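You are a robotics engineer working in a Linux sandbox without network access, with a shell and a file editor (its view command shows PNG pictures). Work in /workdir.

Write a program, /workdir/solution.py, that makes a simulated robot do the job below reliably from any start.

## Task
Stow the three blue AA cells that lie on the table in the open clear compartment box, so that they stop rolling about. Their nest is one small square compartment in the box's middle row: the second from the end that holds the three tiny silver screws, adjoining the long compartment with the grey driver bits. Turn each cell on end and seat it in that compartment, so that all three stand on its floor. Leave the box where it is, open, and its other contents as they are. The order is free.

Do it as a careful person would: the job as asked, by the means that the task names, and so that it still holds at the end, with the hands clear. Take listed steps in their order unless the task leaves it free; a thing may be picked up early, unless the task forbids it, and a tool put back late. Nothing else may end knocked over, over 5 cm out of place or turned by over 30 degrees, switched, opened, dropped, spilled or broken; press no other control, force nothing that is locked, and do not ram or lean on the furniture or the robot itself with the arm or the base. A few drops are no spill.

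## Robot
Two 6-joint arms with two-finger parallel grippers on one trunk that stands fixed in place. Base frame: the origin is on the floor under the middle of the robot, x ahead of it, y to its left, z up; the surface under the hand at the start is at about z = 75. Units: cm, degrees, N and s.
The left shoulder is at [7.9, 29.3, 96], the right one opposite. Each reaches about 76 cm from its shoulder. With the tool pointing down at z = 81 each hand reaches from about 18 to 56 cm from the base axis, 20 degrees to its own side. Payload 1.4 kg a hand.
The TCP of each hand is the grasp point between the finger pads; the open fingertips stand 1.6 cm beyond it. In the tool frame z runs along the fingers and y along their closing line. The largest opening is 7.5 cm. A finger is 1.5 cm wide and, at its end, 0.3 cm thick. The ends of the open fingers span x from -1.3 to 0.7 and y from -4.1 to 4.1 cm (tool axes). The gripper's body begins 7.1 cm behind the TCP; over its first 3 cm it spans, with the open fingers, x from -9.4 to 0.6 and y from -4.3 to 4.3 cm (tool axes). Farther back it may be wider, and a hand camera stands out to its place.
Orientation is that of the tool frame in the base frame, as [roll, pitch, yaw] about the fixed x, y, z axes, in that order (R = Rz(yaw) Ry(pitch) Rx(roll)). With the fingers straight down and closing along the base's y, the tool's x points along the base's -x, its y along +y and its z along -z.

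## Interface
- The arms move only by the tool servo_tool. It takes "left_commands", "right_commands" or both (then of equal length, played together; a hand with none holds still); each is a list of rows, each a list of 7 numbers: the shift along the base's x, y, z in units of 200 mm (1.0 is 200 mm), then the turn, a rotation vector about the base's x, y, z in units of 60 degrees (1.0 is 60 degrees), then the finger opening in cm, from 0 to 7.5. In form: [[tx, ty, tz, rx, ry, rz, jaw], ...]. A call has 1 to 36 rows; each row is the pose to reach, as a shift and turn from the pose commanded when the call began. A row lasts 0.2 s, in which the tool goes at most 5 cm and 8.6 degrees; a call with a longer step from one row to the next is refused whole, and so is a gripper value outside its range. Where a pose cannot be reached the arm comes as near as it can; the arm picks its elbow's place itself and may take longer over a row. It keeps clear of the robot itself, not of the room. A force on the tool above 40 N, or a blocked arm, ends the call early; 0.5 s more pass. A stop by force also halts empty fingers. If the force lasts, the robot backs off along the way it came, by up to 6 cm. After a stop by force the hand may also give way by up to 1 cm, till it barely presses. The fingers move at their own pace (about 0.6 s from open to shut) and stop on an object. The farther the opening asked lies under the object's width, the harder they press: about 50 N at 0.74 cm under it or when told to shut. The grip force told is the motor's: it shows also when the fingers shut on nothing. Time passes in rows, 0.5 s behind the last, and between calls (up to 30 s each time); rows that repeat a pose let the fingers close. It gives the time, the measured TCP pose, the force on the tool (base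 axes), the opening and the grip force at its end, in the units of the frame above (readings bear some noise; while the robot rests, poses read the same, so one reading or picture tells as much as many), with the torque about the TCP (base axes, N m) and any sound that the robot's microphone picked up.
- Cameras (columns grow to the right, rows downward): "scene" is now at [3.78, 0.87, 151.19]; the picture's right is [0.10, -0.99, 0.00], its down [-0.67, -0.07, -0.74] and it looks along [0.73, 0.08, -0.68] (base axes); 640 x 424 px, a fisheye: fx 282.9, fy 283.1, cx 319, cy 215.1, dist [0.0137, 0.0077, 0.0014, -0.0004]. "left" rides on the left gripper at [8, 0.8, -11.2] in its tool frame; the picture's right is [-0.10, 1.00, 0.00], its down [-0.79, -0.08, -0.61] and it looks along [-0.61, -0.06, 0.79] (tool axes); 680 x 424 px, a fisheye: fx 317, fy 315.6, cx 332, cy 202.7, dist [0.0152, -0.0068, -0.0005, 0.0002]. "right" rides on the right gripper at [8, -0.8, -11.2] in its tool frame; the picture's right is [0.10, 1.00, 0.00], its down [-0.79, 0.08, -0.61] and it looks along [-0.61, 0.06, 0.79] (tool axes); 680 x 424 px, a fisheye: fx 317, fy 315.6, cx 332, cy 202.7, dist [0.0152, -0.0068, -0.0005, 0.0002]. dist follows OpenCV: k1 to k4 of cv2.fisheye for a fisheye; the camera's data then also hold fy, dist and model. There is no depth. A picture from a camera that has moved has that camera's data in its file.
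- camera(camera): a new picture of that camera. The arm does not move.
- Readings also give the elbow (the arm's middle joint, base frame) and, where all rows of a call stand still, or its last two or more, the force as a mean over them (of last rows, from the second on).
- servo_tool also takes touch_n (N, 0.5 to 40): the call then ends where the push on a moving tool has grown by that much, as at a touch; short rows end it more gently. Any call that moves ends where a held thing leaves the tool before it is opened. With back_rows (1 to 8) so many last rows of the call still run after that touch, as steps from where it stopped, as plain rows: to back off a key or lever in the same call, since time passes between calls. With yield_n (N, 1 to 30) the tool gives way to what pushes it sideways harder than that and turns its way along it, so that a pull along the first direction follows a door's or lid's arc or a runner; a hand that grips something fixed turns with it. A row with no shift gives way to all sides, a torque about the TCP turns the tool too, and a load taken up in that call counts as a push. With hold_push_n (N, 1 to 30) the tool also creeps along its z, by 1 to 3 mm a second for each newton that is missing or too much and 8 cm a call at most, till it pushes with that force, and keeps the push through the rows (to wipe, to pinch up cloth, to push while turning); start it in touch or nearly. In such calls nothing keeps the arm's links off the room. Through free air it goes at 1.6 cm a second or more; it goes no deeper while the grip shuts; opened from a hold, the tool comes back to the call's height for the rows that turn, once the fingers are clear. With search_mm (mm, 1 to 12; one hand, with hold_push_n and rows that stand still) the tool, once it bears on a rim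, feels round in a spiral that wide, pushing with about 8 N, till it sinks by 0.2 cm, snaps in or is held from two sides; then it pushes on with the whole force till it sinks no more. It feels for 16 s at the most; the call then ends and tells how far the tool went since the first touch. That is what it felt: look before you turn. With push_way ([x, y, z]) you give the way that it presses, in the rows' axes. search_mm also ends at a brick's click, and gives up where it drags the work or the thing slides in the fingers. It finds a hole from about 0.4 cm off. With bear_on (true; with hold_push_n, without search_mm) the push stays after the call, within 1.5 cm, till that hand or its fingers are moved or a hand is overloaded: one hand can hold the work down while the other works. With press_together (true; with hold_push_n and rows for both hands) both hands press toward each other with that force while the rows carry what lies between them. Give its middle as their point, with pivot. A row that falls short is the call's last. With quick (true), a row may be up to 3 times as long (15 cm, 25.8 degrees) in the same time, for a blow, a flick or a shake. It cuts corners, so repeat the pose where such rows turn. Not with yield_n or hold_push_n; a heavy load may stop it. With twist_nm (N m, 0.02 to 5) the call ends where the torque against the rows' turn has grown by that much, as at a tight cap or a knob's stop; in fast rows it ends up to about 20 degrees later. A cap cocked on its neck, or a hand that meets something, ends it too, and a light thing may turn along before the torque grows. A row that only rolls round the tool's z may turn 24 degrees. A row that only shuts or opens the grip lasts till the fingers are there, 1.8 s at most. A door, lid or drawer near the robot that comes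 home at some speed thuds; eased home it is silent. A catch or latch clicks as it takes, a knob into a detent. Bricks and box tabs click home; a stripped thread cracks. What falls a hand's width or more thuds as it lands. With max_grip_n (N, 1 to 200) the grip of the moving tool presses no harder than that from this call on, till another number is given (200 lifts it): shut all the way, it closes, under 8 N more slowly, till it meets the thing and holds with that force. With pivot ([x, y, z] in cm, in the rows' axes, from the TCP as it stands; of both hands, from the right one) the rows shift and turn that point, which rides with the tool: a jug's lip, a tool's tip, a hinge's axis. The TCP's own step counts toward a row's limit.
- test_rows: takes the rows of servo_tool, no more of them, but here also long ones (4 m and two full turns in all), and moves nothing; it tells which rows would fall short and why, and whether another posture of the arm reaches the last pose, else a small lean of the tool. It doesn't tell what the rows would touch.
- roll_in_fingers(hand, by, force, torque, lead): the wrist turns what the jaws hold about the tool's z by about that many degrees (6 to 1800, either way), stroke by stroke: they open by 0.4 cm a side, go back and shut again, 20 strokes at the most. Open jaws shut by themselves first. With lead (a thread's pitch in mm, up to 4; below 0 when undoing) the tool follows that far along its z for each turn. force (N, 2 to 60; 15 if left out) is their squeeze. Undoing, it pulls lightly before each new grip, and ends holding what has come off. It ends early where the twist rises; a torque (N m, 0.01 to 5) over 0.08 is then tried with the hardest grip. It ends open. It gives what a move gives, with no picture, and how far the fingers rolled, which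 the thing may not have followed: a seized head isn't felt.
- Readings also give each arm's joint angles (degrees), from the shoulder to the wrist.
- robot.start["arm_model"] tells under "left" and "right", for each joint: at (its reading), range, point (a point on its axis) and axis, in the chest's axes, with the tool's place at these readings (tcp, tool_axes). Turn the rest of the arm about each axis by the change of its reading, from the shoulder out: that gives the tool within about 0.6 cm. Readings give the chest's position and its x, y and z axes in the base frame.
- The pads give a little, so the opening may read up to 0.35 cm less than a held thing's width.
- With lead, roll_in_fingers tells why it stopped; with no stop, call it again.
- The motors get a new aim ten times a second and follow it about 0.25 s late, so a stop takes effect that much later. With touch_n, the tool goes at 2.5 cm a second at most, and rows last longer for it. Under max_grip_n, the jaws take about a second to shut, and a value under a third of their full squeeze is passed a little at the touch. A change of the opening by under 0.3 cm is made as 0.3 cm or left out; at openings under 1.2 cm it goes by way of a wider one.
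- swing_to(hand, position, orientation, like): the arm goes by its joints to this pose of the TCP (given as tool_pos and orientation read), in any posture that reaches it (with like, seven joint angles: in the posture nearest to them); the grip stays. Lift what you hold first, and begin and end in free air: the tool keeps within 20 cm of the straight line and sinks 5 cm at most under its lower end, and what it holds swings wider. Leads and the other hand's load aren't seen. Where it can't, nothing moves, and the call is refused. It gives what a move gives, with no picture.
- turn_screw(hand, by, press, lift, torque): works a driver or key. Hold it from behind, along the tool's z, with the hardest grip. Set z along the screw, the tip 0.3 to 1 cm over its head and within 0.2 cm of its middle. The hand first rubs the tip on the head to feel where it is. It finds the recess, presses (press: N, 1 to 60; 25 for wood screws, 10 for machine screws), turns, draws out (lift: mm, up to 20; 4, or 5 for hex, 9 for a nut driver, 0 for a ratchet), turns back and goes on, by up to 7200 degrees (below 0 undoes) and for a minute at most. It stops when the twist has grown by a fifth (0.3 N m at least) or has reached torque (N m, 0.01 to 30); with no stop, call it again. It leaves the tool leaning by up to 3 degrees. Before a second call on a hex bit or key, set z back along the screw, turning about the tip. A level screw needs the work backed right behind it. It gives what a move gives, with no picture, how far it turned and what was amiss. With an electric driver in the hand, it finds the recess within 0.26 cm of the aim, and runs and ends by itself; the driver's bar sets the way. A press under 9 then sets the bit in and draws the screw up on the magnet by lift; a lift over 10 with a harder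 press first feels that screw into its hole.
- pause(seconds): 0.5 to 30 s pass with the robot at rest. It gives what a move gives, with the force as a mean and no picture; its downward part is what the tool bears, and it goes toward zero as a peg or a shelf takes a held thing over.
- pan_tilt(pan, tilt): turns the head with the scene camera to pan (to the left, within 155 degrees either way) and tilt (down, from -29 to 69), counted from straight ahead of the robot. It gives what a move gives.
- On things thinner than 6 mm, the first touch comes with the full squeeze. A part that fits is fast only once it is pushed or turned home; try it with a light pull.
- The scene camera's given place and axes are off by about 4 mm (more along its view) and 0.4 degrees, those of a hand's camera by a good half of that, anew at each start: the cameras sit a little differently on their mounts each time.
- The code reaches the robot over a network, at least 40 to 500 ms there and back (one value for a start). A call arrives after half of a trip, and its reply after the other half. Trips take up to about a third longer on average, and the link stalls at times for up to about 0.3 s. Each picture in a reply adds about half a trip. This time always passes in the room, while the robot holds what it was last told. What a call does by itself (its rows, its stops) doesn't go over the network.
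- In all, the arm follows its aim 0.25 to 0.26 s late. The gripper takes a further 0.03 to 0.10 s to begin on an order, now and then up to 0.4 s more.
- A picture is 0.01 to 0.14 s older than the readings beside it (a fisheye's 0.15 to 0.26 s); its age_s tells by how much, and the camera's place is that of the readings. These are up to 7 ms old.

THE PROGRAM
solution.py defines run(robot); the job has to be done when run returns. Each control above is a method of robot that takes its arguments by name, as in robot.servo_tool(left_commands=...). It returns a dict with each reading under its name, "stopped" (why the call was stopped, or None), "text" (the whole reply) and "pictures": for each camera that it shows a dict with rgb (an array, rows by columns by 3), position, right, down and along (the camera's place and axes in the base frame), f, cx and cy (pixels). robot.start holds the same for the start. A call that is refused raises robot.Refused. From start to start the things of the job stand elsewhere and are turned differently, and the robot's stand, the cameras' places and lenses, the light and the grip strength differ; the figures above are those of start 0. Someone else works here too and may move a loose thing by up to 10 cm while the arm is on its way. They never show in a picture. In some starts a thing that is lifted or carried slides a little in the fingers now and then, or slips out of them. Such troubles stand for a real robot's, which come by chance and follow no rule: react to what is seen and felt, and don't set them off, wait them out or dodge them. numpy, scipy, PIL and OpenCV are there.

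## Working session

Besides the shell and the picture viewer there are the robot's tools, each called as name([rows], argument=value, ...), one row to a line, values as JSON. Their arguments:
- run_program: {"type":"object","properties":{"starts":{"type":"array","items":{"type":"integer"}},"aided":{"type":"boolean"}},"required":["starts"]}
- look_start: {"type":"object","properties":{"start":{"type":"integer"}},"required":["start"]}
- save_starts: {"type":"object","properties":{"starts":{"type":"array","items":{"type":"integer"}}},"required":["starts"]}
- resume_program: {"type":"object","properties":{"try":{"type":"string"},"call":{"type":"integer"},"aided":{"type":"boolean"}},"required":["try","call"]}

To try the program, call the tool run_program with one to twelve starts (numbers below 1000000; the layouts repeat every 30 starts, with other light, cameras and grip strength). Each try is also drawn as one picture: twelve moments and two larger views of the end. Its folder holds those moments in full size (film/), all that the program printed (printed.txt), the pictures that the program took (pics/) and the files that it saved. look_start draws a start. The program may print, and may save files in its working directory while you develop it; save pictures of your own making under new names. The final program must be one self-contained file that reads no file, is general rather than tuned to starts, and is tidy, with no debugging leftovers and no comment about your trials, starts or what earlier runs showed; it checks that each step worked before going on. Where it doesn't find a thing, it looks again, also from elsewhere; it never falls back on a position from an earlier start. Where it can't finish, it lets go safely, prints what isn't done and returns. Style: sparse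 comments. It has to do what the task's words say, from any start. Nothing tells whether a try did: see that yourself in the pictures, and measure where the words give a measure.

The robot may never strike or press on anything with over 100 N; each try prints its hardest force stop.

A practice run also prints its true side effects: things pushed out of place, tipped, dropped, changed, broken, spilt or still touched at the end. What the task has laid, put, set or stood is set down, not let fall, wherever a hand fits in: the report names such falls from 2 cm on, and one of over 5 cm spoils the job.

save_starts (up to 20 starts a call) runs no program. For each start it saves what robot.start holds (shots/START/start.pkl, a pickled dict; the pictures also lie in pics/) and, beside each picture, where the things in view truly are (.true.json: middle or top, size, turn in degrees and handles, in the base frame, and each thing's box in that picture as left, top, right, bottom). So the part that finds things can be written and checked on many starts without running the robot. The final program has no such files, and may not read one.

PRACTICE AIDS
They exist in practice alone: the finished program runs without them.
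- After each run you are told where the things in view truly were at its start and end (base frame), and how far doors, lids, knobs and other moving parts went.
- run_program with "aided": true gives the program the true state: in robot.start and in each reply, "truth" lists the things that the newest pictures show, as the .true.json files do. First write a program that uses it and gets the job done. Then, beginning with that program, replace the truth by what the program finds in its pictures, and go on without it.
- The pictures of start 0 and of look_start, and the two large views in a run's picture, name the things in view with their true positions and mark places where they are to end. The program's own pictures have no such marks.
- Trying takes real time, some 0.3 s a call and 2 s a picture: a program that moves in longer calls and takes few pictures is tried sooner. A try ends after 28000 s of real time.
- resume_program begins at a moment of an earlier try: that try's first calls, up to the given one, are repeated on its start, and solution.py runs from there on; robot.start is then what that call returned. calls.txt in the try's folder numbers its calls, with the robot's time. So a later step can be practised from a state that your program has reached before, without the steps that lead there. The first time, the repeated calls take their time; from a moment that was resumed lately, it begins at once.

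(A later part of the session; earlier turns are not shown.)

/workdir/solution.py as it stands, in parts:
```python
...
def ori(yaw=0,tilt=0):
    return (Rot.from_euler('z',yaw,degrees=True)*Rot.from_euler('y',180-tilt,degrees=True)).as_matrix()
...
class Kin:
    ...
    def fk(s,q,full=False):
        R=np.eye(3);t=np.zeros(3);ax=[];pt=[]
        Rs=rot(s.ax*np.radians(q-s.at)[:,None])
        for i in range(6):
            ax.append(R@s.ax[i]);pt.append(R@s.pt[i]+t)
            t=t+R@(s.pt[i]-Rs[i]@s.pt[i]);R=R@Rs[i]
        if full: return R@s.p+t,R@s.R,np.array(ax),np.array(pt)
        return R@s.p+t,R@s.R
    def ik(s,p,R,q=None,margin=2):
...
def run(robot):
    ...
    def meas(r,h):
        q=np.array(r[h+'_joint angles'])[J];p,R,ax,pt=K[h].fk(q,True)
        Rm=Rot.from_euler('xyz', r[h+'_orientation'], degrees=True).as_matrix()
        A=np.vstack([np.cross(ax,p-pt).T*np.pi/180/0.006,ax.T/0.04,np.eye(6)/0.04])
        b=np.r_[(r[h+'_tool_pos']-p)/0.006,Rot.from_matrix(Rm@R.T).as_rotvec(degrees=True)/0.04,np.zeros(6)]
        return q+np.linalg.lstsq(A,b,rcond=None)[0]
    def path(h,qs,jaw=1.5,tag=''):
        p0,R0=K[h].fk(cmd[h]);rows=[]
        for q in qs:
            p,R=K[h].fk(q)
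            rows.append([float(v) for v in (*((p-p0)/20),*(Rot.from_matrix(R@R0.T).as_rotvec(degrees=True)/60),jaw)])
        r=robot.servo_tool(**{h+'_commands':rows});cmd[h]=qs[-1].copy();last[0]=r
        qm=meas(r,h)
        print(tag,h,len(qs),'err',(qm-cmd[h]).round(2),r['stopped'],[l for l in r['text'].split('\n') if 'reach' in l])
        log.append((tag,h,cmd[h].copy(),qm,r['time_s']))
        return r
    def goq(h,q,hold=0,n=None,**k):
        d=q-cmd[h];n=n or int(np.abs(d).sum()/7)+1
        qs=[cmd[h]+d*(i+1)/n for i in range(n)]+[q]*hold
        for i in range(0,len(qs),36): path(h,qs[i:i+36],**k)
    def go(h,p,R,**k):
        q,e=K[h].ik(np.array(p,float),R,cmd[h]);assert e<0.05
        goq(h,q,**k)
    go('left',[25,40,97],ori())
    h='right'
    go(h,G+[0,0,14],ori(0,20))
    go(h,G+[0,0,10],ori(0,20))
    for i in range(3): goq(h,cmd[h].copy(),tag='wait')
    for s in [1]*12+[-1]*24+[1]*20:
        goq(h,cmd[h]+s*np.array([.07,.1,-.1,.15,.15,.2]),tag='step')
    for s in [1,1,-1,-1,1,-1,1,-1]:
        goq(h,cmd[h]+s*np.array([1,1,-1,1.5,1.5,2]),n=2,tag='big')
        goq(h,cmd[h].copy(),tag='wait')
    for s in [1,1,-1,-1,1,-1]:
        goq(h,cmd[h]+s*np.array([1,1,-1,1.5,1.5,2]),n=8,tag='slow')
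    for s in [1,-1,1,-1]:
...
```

run_program(starts=[0,2,8], aided=true)

```text
start 0: the program ran to its end; ended at 101 s after 92 calls; force stops 0; side effects: none; picture: runs/005_start0/film.png
truly, at the start (base frame, cm): aa battery middle [39.0, 33.8, 75.7], turned 122.0 degrees; spare compartment top [48.0, -6.6, 75.2], turned 90.0 degrees; aa battery middle [50.1, -25.8, 75.7], turned 69.0 degrees; aa battery middle [49.6, 17.4, 75.7], turned -69.0 degrees; nylon wing screw middle [40.7, 7.8, 75.5], turned -90.0 degrees; nylon wing screw middle [40.5, 6.9, 75.5], turned 90.0 degrees; nylon wing screw middle [40.7, 6.0, 75.5], turned -90.0 degrees; nylon wing screw middle [40.5, 5.1, 75.5], turned 90.0 degrees; steel bolt middle [40.8, 3.7, 75.4], turned 89.0 degrees; bit holder middle [40.9, -5.1, 75.6], turned 88.0 degrees; brass bolt middle [41.1, 2.8, 75.4], turned -88.0 degrees; steel bolt middle [40.7, 2.2, 75.4], turned 94.0 degrees; flat driver bit middle [42.1, -7.4, 75.5], turned -90.0 degrees; cross driver bit middle [42.1, -6.4, 75.5], turned -92.0 degrees; steel bolt middle [40.5, 1.1, 75.4], turned -83.0 degrees; steel bolt middle [40.8, 0.7, 75.4], turned 96.0 degrees
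truly, at the end (base frame, cm): aa battery middle [39.0, 33.8, 75.7], turned 122.0 degrees; spare compartment top [48.0, -6.6, 75.2], turned 90.0 degrees; aa battery middle [50.1, -25.8, 75.7], turned 69.0 degrees; aa battery middle [49.6, 17.4, 75.7], turned -69.0 degrees; cross driver bit middle [42.1, -6.4, 75.5], turned -92.0 degrees; flat driver bit middle [42.1, -7.4, 75.5], turned -90.0 degrees; compartment box middle [46.8, 0.0, 76.9], turned 90.0 degrees; servo lead hank middle [54.6, -10.2, 76.7], turned 90.0 degrees; servo lead hank middle [54.6, -3.9, 76.4], turned 90.0 degrees; bit holder middle [40.9, -5.1, 75.6], turned 88.0 degrees; short screw middle [42.7, -11.5, 75.4], turned -6.0 degrees; short screw middle [41.8, -10.6, 75.4], turned -82.0 degrees; black screw middle [42.4, -0.7, 75.5], turned 83.0 degrees; wood screw middle [47.5, 1.9, 75.5], turned -19.0 degrees; short screw middle [40.6, -11.8, 75.4], turned 141.0 degrees; black screw middle [40.0, -2.2, 75.5], turned 44.0 degrees
.27 -0.27  0.11  0.06 -0.49 -0.53] None []
step right 1 err [-0.23 -0.34  0.22 -0.05 -0.34 -0.43] None []
step right 1 err [-0.29 -0.45  0.31 -0.2  -0.49 -0.62] None []
step right 1 err [-0.16 -0.52  0.39 -0.4  -0.28 -0.44] None []
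step right 1 err [-0.22 -0.51  0.21  0.05 -0.38 -0.35] None []
step right 1 err [-0.29 -0.6   0.32 -0.1  -0.53 -0.55] None []
step right 1 err [-0.27 -0.71  0.41 -0.25 -0.42 -0.47] None []
step right 1 err [-0.26 -0.72  0.43  0.03 -0.46 -0.35] None []
step right 1 err [-0.33 -0.82  0.52 -0.13 -0.61 -0.55] None []
step right 1 err [-0.34 -0.91  0.63 -0.29 -0.61 -0.58] None []
big right 2 err [-0.32 -0.72  0.52 -0.3  -0.56 -0.43] None []
wait right 1 err [-0.32 -0.71  0.5  -0.32 -0.56 -0.43] None []
big right 2 err [-0.22 -0.63  0.35 -0.27 -0.56 -0.33] None []
wait right 1 err [-0.23 -0.68  0.41 -0.29 -0.6  -0.38] None []
big right 2 err [ 0.18  0.28 -0.55  0.54  0.26  0.14] None []
wait right 1 err [ 0.17  0.29 -0.54  0.55  0.27  0.18] None []
big right 2 err [ 0.27  1.23 -0.65  0.51  0.43  0.16] None []
wait right 1 err [ 0.27  1.22 -0.65  0.51  0.43  0.16] None []
big right 2 err [-0.21  0.3   0.36 -0.56 -0.15 -0.31] None []
wait right 1 err [-0.21  0.28  0.32 -0.51 -0.19 -0.31] None []
big right 2 err [ 0.11  0.86  0.13 -0.09  0.06  0.16] None []
wait right 1 err [ 0.11  0.85  0.11 -0.08  0.11  0.21] None []
big right 2 err [-0.3  -0.06  0.54 -0.3  -0.37 -0.21] None []
wait right 1 err [-0.31 -0.07  0.53 -0.29 -0.43 -0.21] None []
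big right 2 err [ 0.16  0.74  0.23 -0.35  0.26  0.26] None []
wait right 1 err [ 0.15  0.77  0.2  -0.31  0.26  0.26] None []
slow right 8 err [-0.19 -0.28  0.33  0.21 -0.39 -0.39] None []
slow right 8 err [-0.25 -0.8   0.3  -0.3  -0.66 -0.56] None []
slow right 8 err [ 0.11  0.2  -0.1   0.09  0.21  0.1 ] None []
slow right 8 err [ 0.14  1.   -0.17  0.31  0.34  0.35] None []
slow right 8 err [-0.15  0.03  0.33 -0.36 -0.27 -0.35] None []
slow right 8 err [ 0.27  1.   -0.66  0.71  0.59  0.4 ] None []
big right 2 err [-0.34  0.01  0.49 -0.2  -0.26 -0.5 ] None []
dither right 17 err [-0.01  0.08 -0.4   0.58  0.04  0.1 ] None []
big right 2 err [ 0.1   0.83 -0.29  0.27  0.34  0.45] None []
dither right 17 err [ 0.    0.14  0.03  0.1  -0.05 -0.04] None []
big right 2 err [-0.31 -0.67  0.42 -0.16 -0.37 -0.36] None []
dither right 17 err [ 0.09  0.28  0.09 -0.11  0.13  0.05] None []
big right 2 err [ 0.09  1.17 -0.79  0.8   0.36  0.28] None []
dither right 17 err [-0.03  0.41  0.43 -0.31  0.06  0.16] None []

start 2: the program ran to its end; ended at 120 s after 92 calls; force stops 0; side effects: none; picture: runs/005_start2/film.png
truly, at the start (base frame, cm): aa battery middle [54.3, 24.3, 75.7], turned -29.0 degrees; spare compartment top [52.9, -11.6, 75.2], turned 90.0 degrees; aa battery middle [56.0, -29.0, 75.7], turned -55.0 degrees; aa battery middle [40.1, 21.0, 75.7], turned 93.0 degrees; bit holder middle [45.9, -10.1, 75.6], turned 88.0 degrees; steel bolt middle [45.5, -3.9, 75.4], turned -83.0 degrees; steel bolt middle [45.8, -1.3, 75.4], turned 89.0 degrees; nylon wing screw middle [45.5, 0.1, 75.5], turned 90.0 degrees; nylon wing screw middle [45.5, 1.9, 75.5], turned 90.0 degrees; cross driver bit middle [47.1, -11.4, 75.5], turned -92.0 degrees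; nylon wing screw middle [45.7, 1.0, 75.5], turned -90.0 degrees; flat driver bit middle [47.1, -12.4, 75.5], turned -90.0 degrees; nylon wing screw middle [45.7, 2.8, 75.5], turned -90.0 degrees; compartment box middle [51.8, -5.0, 76.9], turned 90.0 degrees; rudder middle [68.4, 55.7, 90.6], turned to 0.0 degrees (shut 0.0, open 25.0); elevator middle [69.1, 55.9, 84.2], turned to -0.0 degrees (shut 0.0, open 25.0)
truly, at the end (base frame, cm): aa battery middle [54.3, 24.3, 75.7], turned -29.0 degrees; spare compartment top [52.9, -11.6, 75.2], turned 90.0 degrees; aa battery middle [56.0, -29.0, 75.7], turned -55.0 degrees; aa battery middle [40.1, 21.0, 75.7], turned 93.0 degrees; cross driver bit middle [47.1, -11.4, 75.5], turned -92.0 degrees; compartment box middle [51.8, -5.0, 76.9], turned 90.0 degrees; flat driver bit middle [47.1, -12.4, 75.5], turned -90.0 degrees; bit holder middle [45.9, -10.1, 75.6], turned 88.0 degrees; servo lead hank middle [59.6, -8.9, 76.4], turned 90.0 degrees; servo lead hank middle [59.6, -15.2, 76.7], turned 90.0 degrees; short screw middle [47.7, -16.5, 75.4], turned -6.0 degrees; short screw middle [46.8, -15.6, 75.4], turned -82.0 degrees; black screw middle [47.4, -5.7, 75.5], turned 83.0 degrees; wood screw middle [52.5, -3.1, 75.5], turned -19.0 degrees; black screw middle [45.0, -7.2, 75.5], turned 44.0 degrees; short screw middle [45.6, -16.8, 75.4], turned 141.0 degrees
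truly, parts that move: rudder turns from 0 (shut) to 25 (open) degrees: 0 at the start, 0 to 0 on the way, 0 at the end; elevator turns from 0 (shut) to 25 (open) degrees: -0 at the start, -0 to -0 on the way, -0 at the end
rr [-0.14  0.02 -0.08 -0.19 -0.26 -0.5 ] None []
step right 1 err [-0.18 -0.07  0.03 -0.35 -0.4  -0.34] None []
step right 1 err [-0.1  -0.11 -0.26  0.25 -0.23 -0.2 ] None []
step right 1 err [-0.14 -0.28 -0.08  0.06 -0.41 -0.39] None []
step right 1 err [-0.18 -0.39  0.02 -0.07 -0.56 -0.57] None []
step right 1 err [-0.08 -0.42 -0.07  0.18 -0.38 -0.38] None []
step right 1 err [-0.16 -0.53  0.08 -0.01 -0.53 -0.63] None []
step right 1 err [-0.19 -0.67  0.15  0.15 -0.53 -0.51] None []
step right 1 err [-0.09 -0.76  0.51 -0.35 -0.34 -0.39] None []
step right 1 err [-0.09 -0.6   0.01  0.16 -0.28 -0.24] None []
big right 2 err [-0.08 -0.48 -0.28  0.16 -0.31 -0.19] None []
wait right 1 err [-0.08 -0.49 -0.29  0.17 -0.31 -0.2 ] None []
big right 2 err [-0.16 -0.45 -0.16 -0.01 -0.42 -0.36] None []
wait right 1 err [-0.14 -0.45 -0.19 -0.   -0.38 -0.35] None []
big right 2 err [ 0.28  0.49 -0.68  0.67  0.2   0.31] None []
wait right 1 err [ 0.28  0.47 -0.69  0.68  0.2   0.31] None []
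big right 2 err [ 0.14  1.16 -0.67  0.72  0.31  0.22] None []
wait right 1 err [ 0.13  1.16 -0.66  0.72  0.31  0.22] None []
big right 2 err [-0.25  0.15  0.46 -0.13 -0.42 -0.54] None []
wait right 1 err [-0.24  0.14  0.46 -0.12 -0.42 -0.54] None []
big right 2 err [ 0.38  0.99 -0.29  0.48  0.41  0.2 ] None []
wait right 1 err [ 0.21  0.88 -0.26  0.4   0.3   0.15] None []
big right 2 err [-0.25 -0.17  0.81 -0.41 -0.5  -0.46] None []
wait right 1 err [-0.25 -0.2   0.82 -0.42 -0.5  -0.46] None []
big right 2 err [ 0.24  0.7  -0.19  0.37  0.22  0.16] None []
wait right 1 err [ 0.25  0.68 -0.04  0.3   0.28  0.21] None []
slow right 8 err [ 0.01 -0.28  0.51 -0.3  -0.22 -0.25] None []
slow right 8 err [-0.27 -0.72  0.29 -0.25 -0.7  -0.47] None []
slow right 8 err [ 0.34  0.28  0.42 -0.02  0.2   0.3 ] None []
slow right 8 err [ 0.31  1.05 -0.2   0.5   0.64  0.52] None []
slow right 8 err [-0.15  0.11 -0.6   0.67 -0.28 -0.07] None []
slow right 8 err [ 0.18  0.66  0.02 -0.08  0.18  0.25] None []
big right 2 err [-0.27 -0.22  0.57 -0.31 -0.37 -0.39] None []
dither right 17 err [ 0.02 -0.09 -0.16  0.48 -0.08  0.11] None []
big right 2 err [ 0.33  0.6   0.52 -0.2   0.47  0.21] None []
dither right 17 err [ 0.04  0.19  0.12  0.19 -0.07 -0.16] None []
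big right 2 err [-0.15 -0.72  0.41 -0.23 -0.48 -0.47] None []
dither right 17 err [0.06 0.02 0.12 0.25 0.22 0.29] None []
big right 2 err [ 0.18  0.7  -0.04  0.33  0.27  0.33] None []
dither right 17 err [-0.04  0.2   0.35  0.01  0.02 -0.15] None []

start 8: the program ran to its end; ended at 134 s after 92 calls; force stops 0; side effects: none; picture: runs/005_start8/film.png
truly, at the start (base frame, cm): aa battery middle [41.1, 24.9, 75.7], turned -27.0 degrees; spare compartment top [42.9, -11.6, 75.2], turned 90.0 degrees; aa battery middle [28.3, -20.8, 75.7], turned 153.0 degrees; aa battery middle [41.0, 13.0, 75.7], turned 111.0 degrees; flat driver bit middle [37.1, -12.4, 75.5], turned -90.0 degrees; cross driver bit middle [37.1, -11.4, 75.5], turned -92.0 degrees; bit holder middle [35.9, -10.1, 75.6], turned 88.0 degrees; black screw middle [35.0, -7.2, 75.5], turned 44.0 degrees; black screw middle [37.4, -5.7, 75.5], turned 83.0 degrees; servo lead hank middle [49.6, -15.2, 76.7], turned 90.0 degrees; compartment box middle [41.8, -5.0, 76.9], turned 90.0 degrees; steel bolt middle [35.8, -4.3, 75.4], turned 96.0 degrees; steel bolt middle [35.5, -3.9, 75.4], turned -83.0 degrees; steel bolt middle [35.7, -2.8, 75.4], turned 94.0 degrees; servo lead hank middle [49.6, -8.9, 76.4], turned 90.0 degrees; brass bolt middle [36.1, -2.2, 75.4], turned -88.0 degrees
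truly, at the end (base frame, cm): aa battery middle [41.1, 24.9, 75.7], turned -27.0 degrees; spare compartment top [42.9, -11.6, 75.2], turned 90.0 degrees; aa battery middle [28.3, -20.8, 75.7], turned 153.0 degrees; aa battery middle [41.0, 13.0, 75.7], turned 111.0 degrees; cross driver bit middle [37.1, -11.4, 75.5], turned -92.0 degrees; flat driver bit middle [37.1, -12.4, 75.5], turned -90.0 degrees; compartment box middle [41.8, -5.0, 76.9], turned 90.0 degrees; servo lead hank middle [49.6, -15.2, 76.7], turned 90.0 degrees; servo lead hank middle [49.6, -8.9, 76.4], turned 90.0 degrees; short screw middle [37.7, -16.5, 75.4], turned -6.0 degrees; bit holder middle [35.9, -10.1, 75.6], turned 88.0 degrees; short screw middle [36.8, -15.6, 75.4], turned -82.0 degrees; black screw middle [37.4, -5.7, 75.5], turned 83.0 degrees; short screw middle [35.6, -16.8, 75.4], turned 141.0 degrees; wood screw middle [42.5, -3.1, 75.5], turned -19.0 degrees; black screw middle [35.0, -7.2, 75.5], turned 44.0 degrees
.24 -0.29  0.54 -0.4  -0.55 -0.58] None []
step right 1 err [-0.16 -0.34  0.27 -0.06 -0.31 -0.45] None []
step right 1 err [-0.23 -0.44  0.36 -0.21 -0.46 -0.65] None []
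step right 1 err [-0.13 -0.53  0.45 -0.36 -0.31 -0.43] None []
step right 1 err [-0.19 -0.51  0.26  0.01 -0.41 -0.35] None []
step right 1 err [-0.25 -0.6   0.36 -0.14 -0.56 -0.55] None []
step right 1 err [-0.22 -0.65  0.4  -0.3  -0.44 -0.46] None []
step right 1 err [-0.2  -0.41  0.14  0.01 -0.51 -0.29] None []
step right 1 err [-0.29 -0.52  0.23 -0.13 -0.66 -0.5 ] None []
step right 1 err [-0.33 -0.61  0.33 -0.27 -0.57 -0.44] None []
big right 2 err [-0.12 -0.41  0.18 -0.09 -0.19 -0.24] None []
wait right 1 err [-0.14 -0.44  0.18 -0.13 -0.2  -0.26] None []
big right 2 err [-0.29 -0.61  0.36 -0.13 -0.4  -0.24] None []
wait right 1 err [-0.29 -0.61  0.3  -0.1  -0.38 -0.24] None []
big right 2 err [ 0.23  0.32 -0.37  0.23  0.42  0.32] None []
wait right 1 err [ 0.23  0.33 -0.35  0.23  0.42  0.32] None []
big right 2 err [ 0.07  1.13 -0.63  0.45  0.11  0.32] None []
wait right 1 err [ 0.06  1.13 -0.62  0.45  0.12  0.31] None []
big right 2 err [-0.21  0.13  0.16 -0.09 -0.41 -0.14] None []
wait right 1 err [-0.2   0.13  0.15 -0.09 -0.41 -0.14] None []
big right 2 err [ 0.24  0.91 -0.26  0.13  0.29  0.15] None []
wait right 1 err [ 0.23  0.89 -0.25  0.12  0.33  0.24] None []
big right 2 err [-0.23 -0.09  0.28 -0.16 -0.47 -0.46] None []
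wait right 1 err [-0.23 -0.1   0.25 -0.17 -0.51 -0.47] None []
big right 2 err [ 0.15  0.8  -0.48  0.51 -0.1   0.05] None []
wait right 1 err [ 0.14  0.78 -0.47  0.52 -0.1   0.05] None []
slow right 8 err [-0.28 -0.12  0.28 -0.13 -0.61 -0.68] None []
slow right 8 err [-0.33 -0.61  0.34 -0.47 -0.7  -0.49] None []
slow right 8 err [ 0.15  0.39 -0.38  0.22  0.24  0.24] None []
slow right 8 err [ 0.24  0.62 -0.04 -0.08  0.24  0.21] None []
slow right 8 err [-0.28 -0.31  0.53 -0.33 -0.55 -0.74] None []
slow right 8 err [ 0.21  0.61 -0.32  0.24  0.33  0.15] None []
big right 2 err [-0.24 -0.29  0.13 -0.   -0.41 -0.43] None []
dither right 17 err [-0.03  0.08 -0.37  0.34  0.13  0.23] None []
big right 2 err [ 0.18  0.96 -0.46  0.26  0.23  0.3 ] None []
dither right 17 err [ 0.07  0.33  0.1   0.05 -0.09 -0.06] None []
big right 2 err [-0.12 -0.57  0.46 -0.39 -0.4  -0.35] None []
dither right 17 err [-0.02  0.09 -0.23  0.35  0.03 -0.15] None []
big right 2 err [ 0.19  0.99 -0.38  0.21  0.24  0.22] None []
dither right 17 err [ 0.01  0.3   0.12 -0.    0.13  0.05] None []
```

```bash
cd /workdir; python3 -c "import matplotlib; print(matplotlib.__version__)"; cat > t3.py <<'E'
import pickle,numpy as np,cv2
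im=np.full((1200,1800,3),255,np.uint8)
for c,s in enumerate((0,2,8)):
    L=[l for l in pickle.load(open(f'runs/005_start{s}/log.pkl','rb')) if l[0]=='step']
    C=np.array([l[2] for l in L]);M=np.array([l[3] for l in L]);o=C[0].copy()
    for j in range(6):
        sc=90/np.abs(C[:,j]-o[j]).max()
        for A,col in((C,(0,0,255)),(M,(0,0,0))):
            pts=np.c_[c*600+10+np.arange(len(A))*10,j*200+100-(A[:,j]-o[j])*sc].astype(np.int32)
            cv2.polylines(im,[pts],False,col,1)
            for p in pts: cv2.circle(im,tuple(int(v) for v in p),2,col,-1)
cv2.imwrite('/tmp/v.png',im)
E
python3 t3.py
```

```text
Traceback (most recent call last):
  File "<string>", line 1, in <module>
    import matplotlib; print(matplotlib.__version__)
    ^^^^^^^^^^^^^^^^^
ModuleNotFoundError: No module named 'matplotlib'
```

View /tmp/v.png

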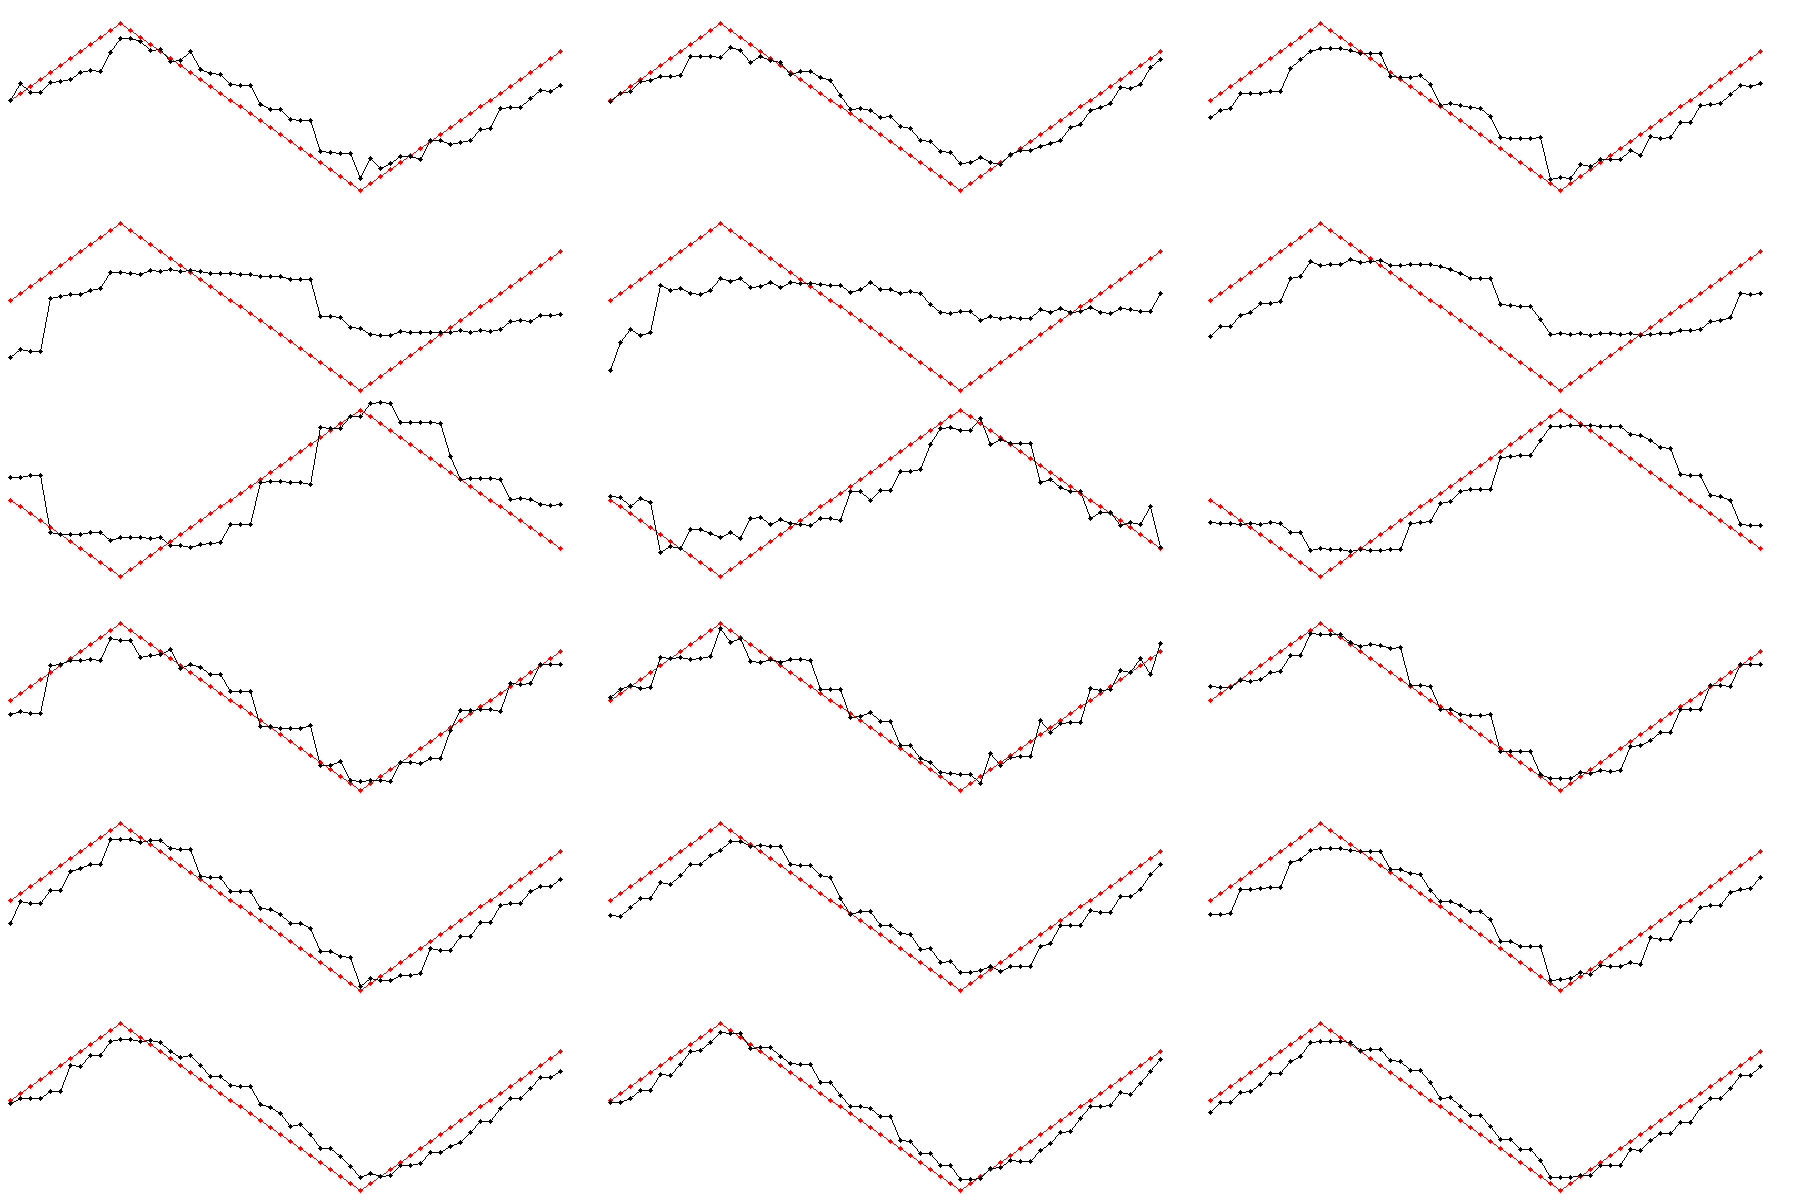

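```bash
cd /workdir; python3 - <<'E'
s=open('solution.py').read()
i=s.index("    for i in range(3): goq(h,cmd[h].copy(),tag='wait')")
s=s[:i]+'''
    UP=np.array([.2,.55,.3,.15,.4,.35]);DN=np.array([.2,.8,.3,.25,.35,.3])
    rng=np.random.default_rng(0)
    res=[]
    def aim(P,R,mode,n=1):
        q=meas(last[0],h);qt,_=K[h].ik(P,R,q);e=qt-q;c=cmd[h]
        if mode==0: qc=c+e
        else:
            tol=np.array([.04,.06,.08,.1,.15,.25])
            qc=np.where(e>tol,np.maximum(qt+UP,c+e*0.6),np.where(e<-tol,np.minimum(qt-DN,c+e*0.6),c))
        goq(h,qc,n=n)
        return np.array(last[0][h+'_tool_pos'])-P
    for mode in (0,1):
        P0=G+[0,0,10]
        for t in range(10):
            P=P0+rng.uniform(-.4,.4,3)
            for it in range(5): res.append((mode,t,it,aim(P,ori(0,20),mode)))
        for t in range(2):
            P=G+[0,0,14]
            for it in range(3): aim(P,ori(70*t,20),mode,n=12 if it==0 else 1)
            for it in range(12):
                P=P-[0,0,.5]; res.append((mode+2,t,it,aim(P,ori(70*t,20),mode,n=2)))
            go(h,G+[0,0,12],ori(0,20))
        go(h,G+[0,0,10],ori(0,20))
    pickle.dump((log,res), open('log.pkl','wb'))
'''
s=s.replace("        print(tag,h,len(qs)","        0 and print(tag,h,len(qs)")
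open('solution.py','w').write(s)
E
```

```text
(no output)
```

run_program(starts=[2,10], aided=true)

```text
start 2: the program ran to its end; ended at 198 s after 169 calls; force stops 0; side effects: none; picture: runs/006_start2/film.png
truly, at the start (base frame, cm): aa battery middle [54.3, 24.3, 75.7], turned -29.0 degrees; spare compartment top [52.9, -11.6, 75.2], turned 90.0 degrees; aa battery middle [56.0, -29.0, 75.7], turned -55.0 degrees; aa battery middle [40.1, 21.0, 75.7], turned 93.0 degrees; bit holder middle [45.9, -10.1, 75.6], turned 88.0 degrees; steel bolt middle [45.5, -3.9, 75.4], turned -83.0 degrees; steel bolt middle [45.8, -1.3, 75.4], turned 89.0 degrees; nylon wing screw middle [45.5, 0.1, 75.5], turned 90.0 degrees; nylon wing screw middle [45.5, 1.9, 75.5], turned 90.0 degrees; cross driver bit middle [47.1, -11.4, 75.5], turned -92.0 degrees; nylon wing screw middle [45.7, 1.0, 75.5], turned -90.0 degrees; flat driver bit middle [47.1, -12.4, 75.5], turned -90.0 degrees; nylon wing screw middle [45.7, 2.8, 75.5], turned -90.0 degrees; compartment box middle [51.8, -5.0, 76.9], turned 90.0 degrees; rudder middle [68.4, 55.7, 90.6], turned to 0.0 degrees (shut 0.0, open 25.0); elevator middle [69.1, 55.9, 84.2], turned to -0.0 degrees (shut 0.0, open 25.0)
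truly, at the end (base frame, cm): aa battery middle [54.3, 24.3, 75.7], turned -29.0 degrees; spare compartment top [52.9, -11.6, 75.2], turned 90.0 degrees; aa battery middle [56.0, -29.0, 75.7], turned -55.0 degrees; aa battery middle [40.1, 21.0, 75.7], turned 93.0 degrees; compartment box middle [51.8, -5.0, 76.9], turned 90.0 degrees; cross driver bit middle [47.1, -11.4, 75.5], turned -92.0 degrees; flat driver bit middle [47.1, -12.4, 75.5], turned -90.0 degrees; servo lead hank middle [59.6, -8.9, 76.4], turned 90.0 degrees; servo lead hank middle [59.6, -15.2, 76.7], turned 90.0 degrees; bit holder middle [45.9, -10.1, 75.6], turned 88.0 degrees; short screw middle [47.7, -16.5, 75.4], turned -6.0 degrees; short screw middle [46.8, -15.6, 75.4], turned -82.0 degrees; black screw middle [47.4, -5.7, 75.5], turned 83.0 degrees; wood screw middle [52.5, -3.1, 75.5], turned -19.0 degrees; black screw middle [45.0, -7.2, 75.5], turned 44.0 degrees; short screw middle [45.6, -16.8, 75.4], turned 141.0 degrees
truly, parts that move: rudder turns from 0 (shut) to 25 (open) degrees: 0 at the start, 0 to 0 on the way, 0 at the end; elevator turns from 0 (shut) to 25 (open) degrees: -0 at the start, -0 to -0 on the way, -0 at the end

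start 10: the program ran to its end; ended at 198 s after 169 calls; force stops 0; side effects: none; picture: runs/006_start10/film.png
truly, at the start (base frame, cm): aa battery middle [37.2, 29.5, 75.7], turned -52.0 degrees; spare compartment top [43.0, -6.6, 75.2], turned 90.0 degrees; aa battery middle [28.3, -20.8, 75.7], turned 81.0 degrees; aa battery middle [44.3, 27.1, 75.7], turned 152.0 degrees; black screw middle [35.0, -2.2, 75.5], turned 44.0 degrees; bit holder middle [35.9, -5.1, 75.6], turned 88.0 degrees; cross driver bit middle [37.1, -6.4, 75.5], turned -92.0 degrees; flat driver bit middle [37.1, -7.4, 75.5], turned -90.0 degrees; steel bolt middle [35.8, 0.7, 75.4], turned 96.0 degrees; steel bolt middle [35.5, 1.1, 75.4], turned -83.0 degrees; black screw middle [37.4, -0.7, 75.5], turned 83.0 degrees; steel bolt middle [35.7, 2.2, 75.4], turned 94.0 degrees; brass bolt middle [36.1, 2.8, 75.4], turned -88.0 degrees; steel bolt middle [35.8, 3.7, 75.4], turned 89.0 degrees; nylon wing screw middle [35.5, 5.1, 75.5], turned 90.0 degrees; nylon wing screw middle [35.7, 6.0, 75.5], turned -90.0 degrees
truly, at the end (base frame, cm): aa battery middle [37.2, 29.5, 75.7], turned -52.0 degrees; spare compartment top [43.0, -6.6, 75.2], turned 90.0 degrees; aa battery middle [28.3, -20.8, 75.7], turned 81.0 degrees; aa battery middle [44.3, 27.1, 75.7], turned 152.0 degrees; servo lead hank middle [49.6, -10.2, 76.7], turned 90.0 degrees; compartment box middle [41.8, 0.0, 76.9], turned 90.0 degrees; servo lead hank middle [49.6, -3.9, 76.4], turned 90.0 degrees; cross driver bit middle [37.1, -6.4, 75.5], turned -92.0 degrees; flat driver bit middle [37.1, -7.4, 75.5], turned -90.0 degrees; short screw middle [37.7, -11.5, 75.4], turned -6.0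 degrees; bit holder middle [35.9, -5.1, 75.6], turned 88.0 degrees; short screw middle [36.8, -10.6, 75.4], turned -82.0 degrees; black screw middle [37.4, -0.7, 75.5], turned 83.0 degrees; wood screw middle [42.5, 1.9, 75.5], turned -19.0 degrees; short screw middle [35.6, -11.8, 75.4], turned 141.0 degrees; black screw middle [35.0, -2.2, 75.5], turned 44.0 degrees
```

```bash
cd /workdir; cat > t4.py <<'E'
import pickle,numpy as np,sys,glob
np.set_printoptions(suppress=True,linewidth=190,precision=2)
for f in sorted(glob.glob('runs/%s_*/log.pkl'%sys.argv[1])):
    log,res=pickle.load(open(f,'rb'))
    for m in sorted({r[0] for r in res}):
        E=np.array([r[3] for r in res if r[0]==m])
        if m<2 or m>=4:
            E=E.reshape(10,-1,3);print(f,m,'xy',np.sqrt((E[...,:2]**2).sum(2).mean(0)),'max',np.sqrt((E[...,:2]**2).sum(2)).max(0),'z',np.sqrt((E[...,2]**2).mean(0)))
        else: print(m);print(E.T)
E
python3 t4.py 006
```

```text
runs/006_start10/log.pkl 0 xy [0.24 0.13 0.15 0.12 0.09] max [0.38 0.27 0.26 0.25 0.18] z [0.32 0.19 0.14 0.16 0.14]
runs/006_start10/log.pkl 1 xy [0.09 0.11 0.12 0.1  0.11] max [0.15 0.18 0.18 0.21 0.17] z [0.1  0.1  0.09 0.06 0.08]
2
[[-0.08  0.15  0.05 -0.02 -0.05  0.06 -0.01  0.05 -0.01 -0.03 -0.17 -0.01  0.09  0.    0.05  0.11  0.   -0.12  0.1  -0.04 -0.09 -0.03  0.16  0.04]
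 [-0.03  0.08  0.06  0.03  0.   -0.1   0.01  0.    0.06 -0.02 -0.06  0.04  0.17 -0.06  0.07  0.06  0.   -0.05  0.   -0.05  0.05 -0.04  0.   -0.04]
 [ 0.11  0.59  0.53  0.02  0.   -0.08 -0.04  0.07  0.07  0.03 -0.25  0.04  0.3   0.29  0.44  0.24 -0.18 -0.08  0.21  0.01 -0.2   0.    0.09  0.05]]
3
[[-0.01  0.05 -0.01  0.04  0.    0.04  0.02 -0.07  0.01 -0.09  0.01  0.01  0.06 -0.04 -0.05  0.1   0.03  0.06  0.04  0.09  0.06  0.06  0.07  0.07]
 [ 0.12  0.    0.15 -0.07  0.09  0.   -0.03  0.08 -0.04  0.09  0.01  0.    0.04  0.04 -0.04  0.03 -0.01  0.   -0.02  0.02  0.01  0.02  0.03  0.05]
 [ 0.13 -0.01  0.25 -0.02  0.07  0.14  0.06  0.12  0.08  0.12  0.11  0.07  0.1  -0.03 -0.1   0.1  -0.05  0.01 -0.05  0.05  0.06  0.13  0.04  0.08]]
runs/006_start2/log.pkl 0 xy [0.24 0.13 0.16 0.14 0.18] max [0.43 0.22 0.32 0.23 0.45] z [0.39 0.36 0.16 0.15 0.31]
runs/006_start2/log.pkl 1 xy [0.14 0.08 0.11 0.17 0.14] max [0.25 0.15 0.19 0.3  0.29] z [0.23 0.16 0.15 0.12 0.1 ]
2
[[-0.09  0.06  0.2   0.01  0.    0.08 -0.13 -0.07  0.07 -0.1   0.    0.04 -0.03  0.    0.03  0.03  0.04 -0.02 -0.04 -0.05  0.01  0.04 -0.1  -0.08]
 [ 0.04  0.    0.08 -0.05  0.1   0.11 -0.04  0.   -0.08 -0.03  0.05 -0.12  0.01 -0.04 -0.02 -0.02  0.01  0.04  0.    0.    0.07 -0.02 -0.03 -0.03]
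 [ 0.15  0.26  0.63  0.19 -0.05  0.09 -0.22 -0.24  0.22  0.02 -0.01 -0.12  0.36 -0.14  0.11  0.05 -0.01  0.09 -0.08 -0.09  0.01 -0.1   0.   -0.1 ]]
3
[[ 0.06  0.08  0.01 -0.11 -0.01 -0.05 -0.04  0.04  0.01 -0.04 -0.07  0.01  0.03  0.01  0.06 -0.05 -0.09 -0.02  0.03 -0.21  0.19  0.11 -0.14  0.12]
 [ 0.03  0.03 -0.03 -0.03 -0.01  0.   -0.05 -0.07  0.1  -0.06  0.14  0.01  0.15 -0.03 -0.05  0.12 -0.06 -0.01 -0.05  0.14 -0.04 -0.07  0.17  0.02]
 [-0.28  0.05 -0.02 -0.09  0.    0.    0.18  0.03  0.28  0.11  0.14  0.1  -0.12 -0.16 -0.03 -0.06 -0.13  0.13  0.02 -0.28  0.16 -0.12 -0.07  0.28]]
```

```bash
cd /workdir; python3 - <<'E'
s=open('solution.py').read()
i=s.index("    go('left',[25,40,97],ori())")
s=s[:i]+'''
    rng=np.random.default_rng(1)
    B=G+[-1.2,6.55,0]
    HP=np.array([[0,0,1.6],[-9.4,4.3,-7.1],[-9.4,-4.3,-7.1],[10.5,0,-12],[8,0,-9],[-8,0,-19]])
    def low(h,q):
        p,R=K[h].fk(q);return (HP@R.T+p)[:,2].min()
    data=[]
    park={'left':[25,42,97],'right':[25,-42,97]}
    for h in park: go(h,park[h],ori())
    for h,sg in (('right',-1),('left',1)):
        n=0
        while n<20:
            P=B+[rng.uniform(-18,2),sg*rng.uniform(-3,24),0];P[2]=rng.uniform(83,93)
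            az=np.degrees(np.arctan2(P[1]-30*sg,P[0]-6))
            R=ori(az+rng.uniform(-110,110),rng.uniform(-50,42))
            q,e=K[h].ik(P,R,None,margin=6)
            if e>0.05 or q[2]<35 or min(low(h,cmd[h]+(q-cmd[h])*t) for t in np.linspace(0,1,20))<81: continue
            cp=P+R@[8,0,-11.2];X=np.array([(x,y,78.7) for x in (-8,-3,2,7) for y in (-13,-8,-4,0,4,8,13)])+[B[0],B[1],0]-cp
            if cp[2]<89: continue
            X=X@R;a=X@[-.61,0,.79];dn=X@[-.79,0,-.61];an=np.degrees(np.arctan2(dn,a));sd=np.degrees(np.arctan2(X[:,1],np.hypot(a,dn)))
            if ((an>-36)&(an<8)&(abs(sd)<48)).mean()<0.6: continue
            prev=cmd[h].copy();goq(h,q,hold=1);n+=1
            c=robot.camera(camera=h)
            data.append((h,c['pictures'][h],{k:v for k,v in last[0].items() if k not in('pictures','text')},prev,q))
        q,e=K[h].ik(cmd[h]*0[0:0].sum() if False else K[h].fk(cmd[h])[0]*[1,1,0]+[0,0,94],ori(-sg*30,10))
        go(h,park[h],ori())
    pickle.dump(data, open('log.pkl','wb'))
'''
s=s.replace("        q,e=K[h].ik(cmd[h]*0[0:0].sum() if False else K[h].fk(cmd[h])[0]*[1,1,0]+[0,0,94],ori(-sg*30,10))\n","")
s=s.replace("        0 and print(tag,h,len(qs)","        print(tag,h,len(qs)")
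open('solution.py','w').write(s)
E
```

```text
(no output)
```

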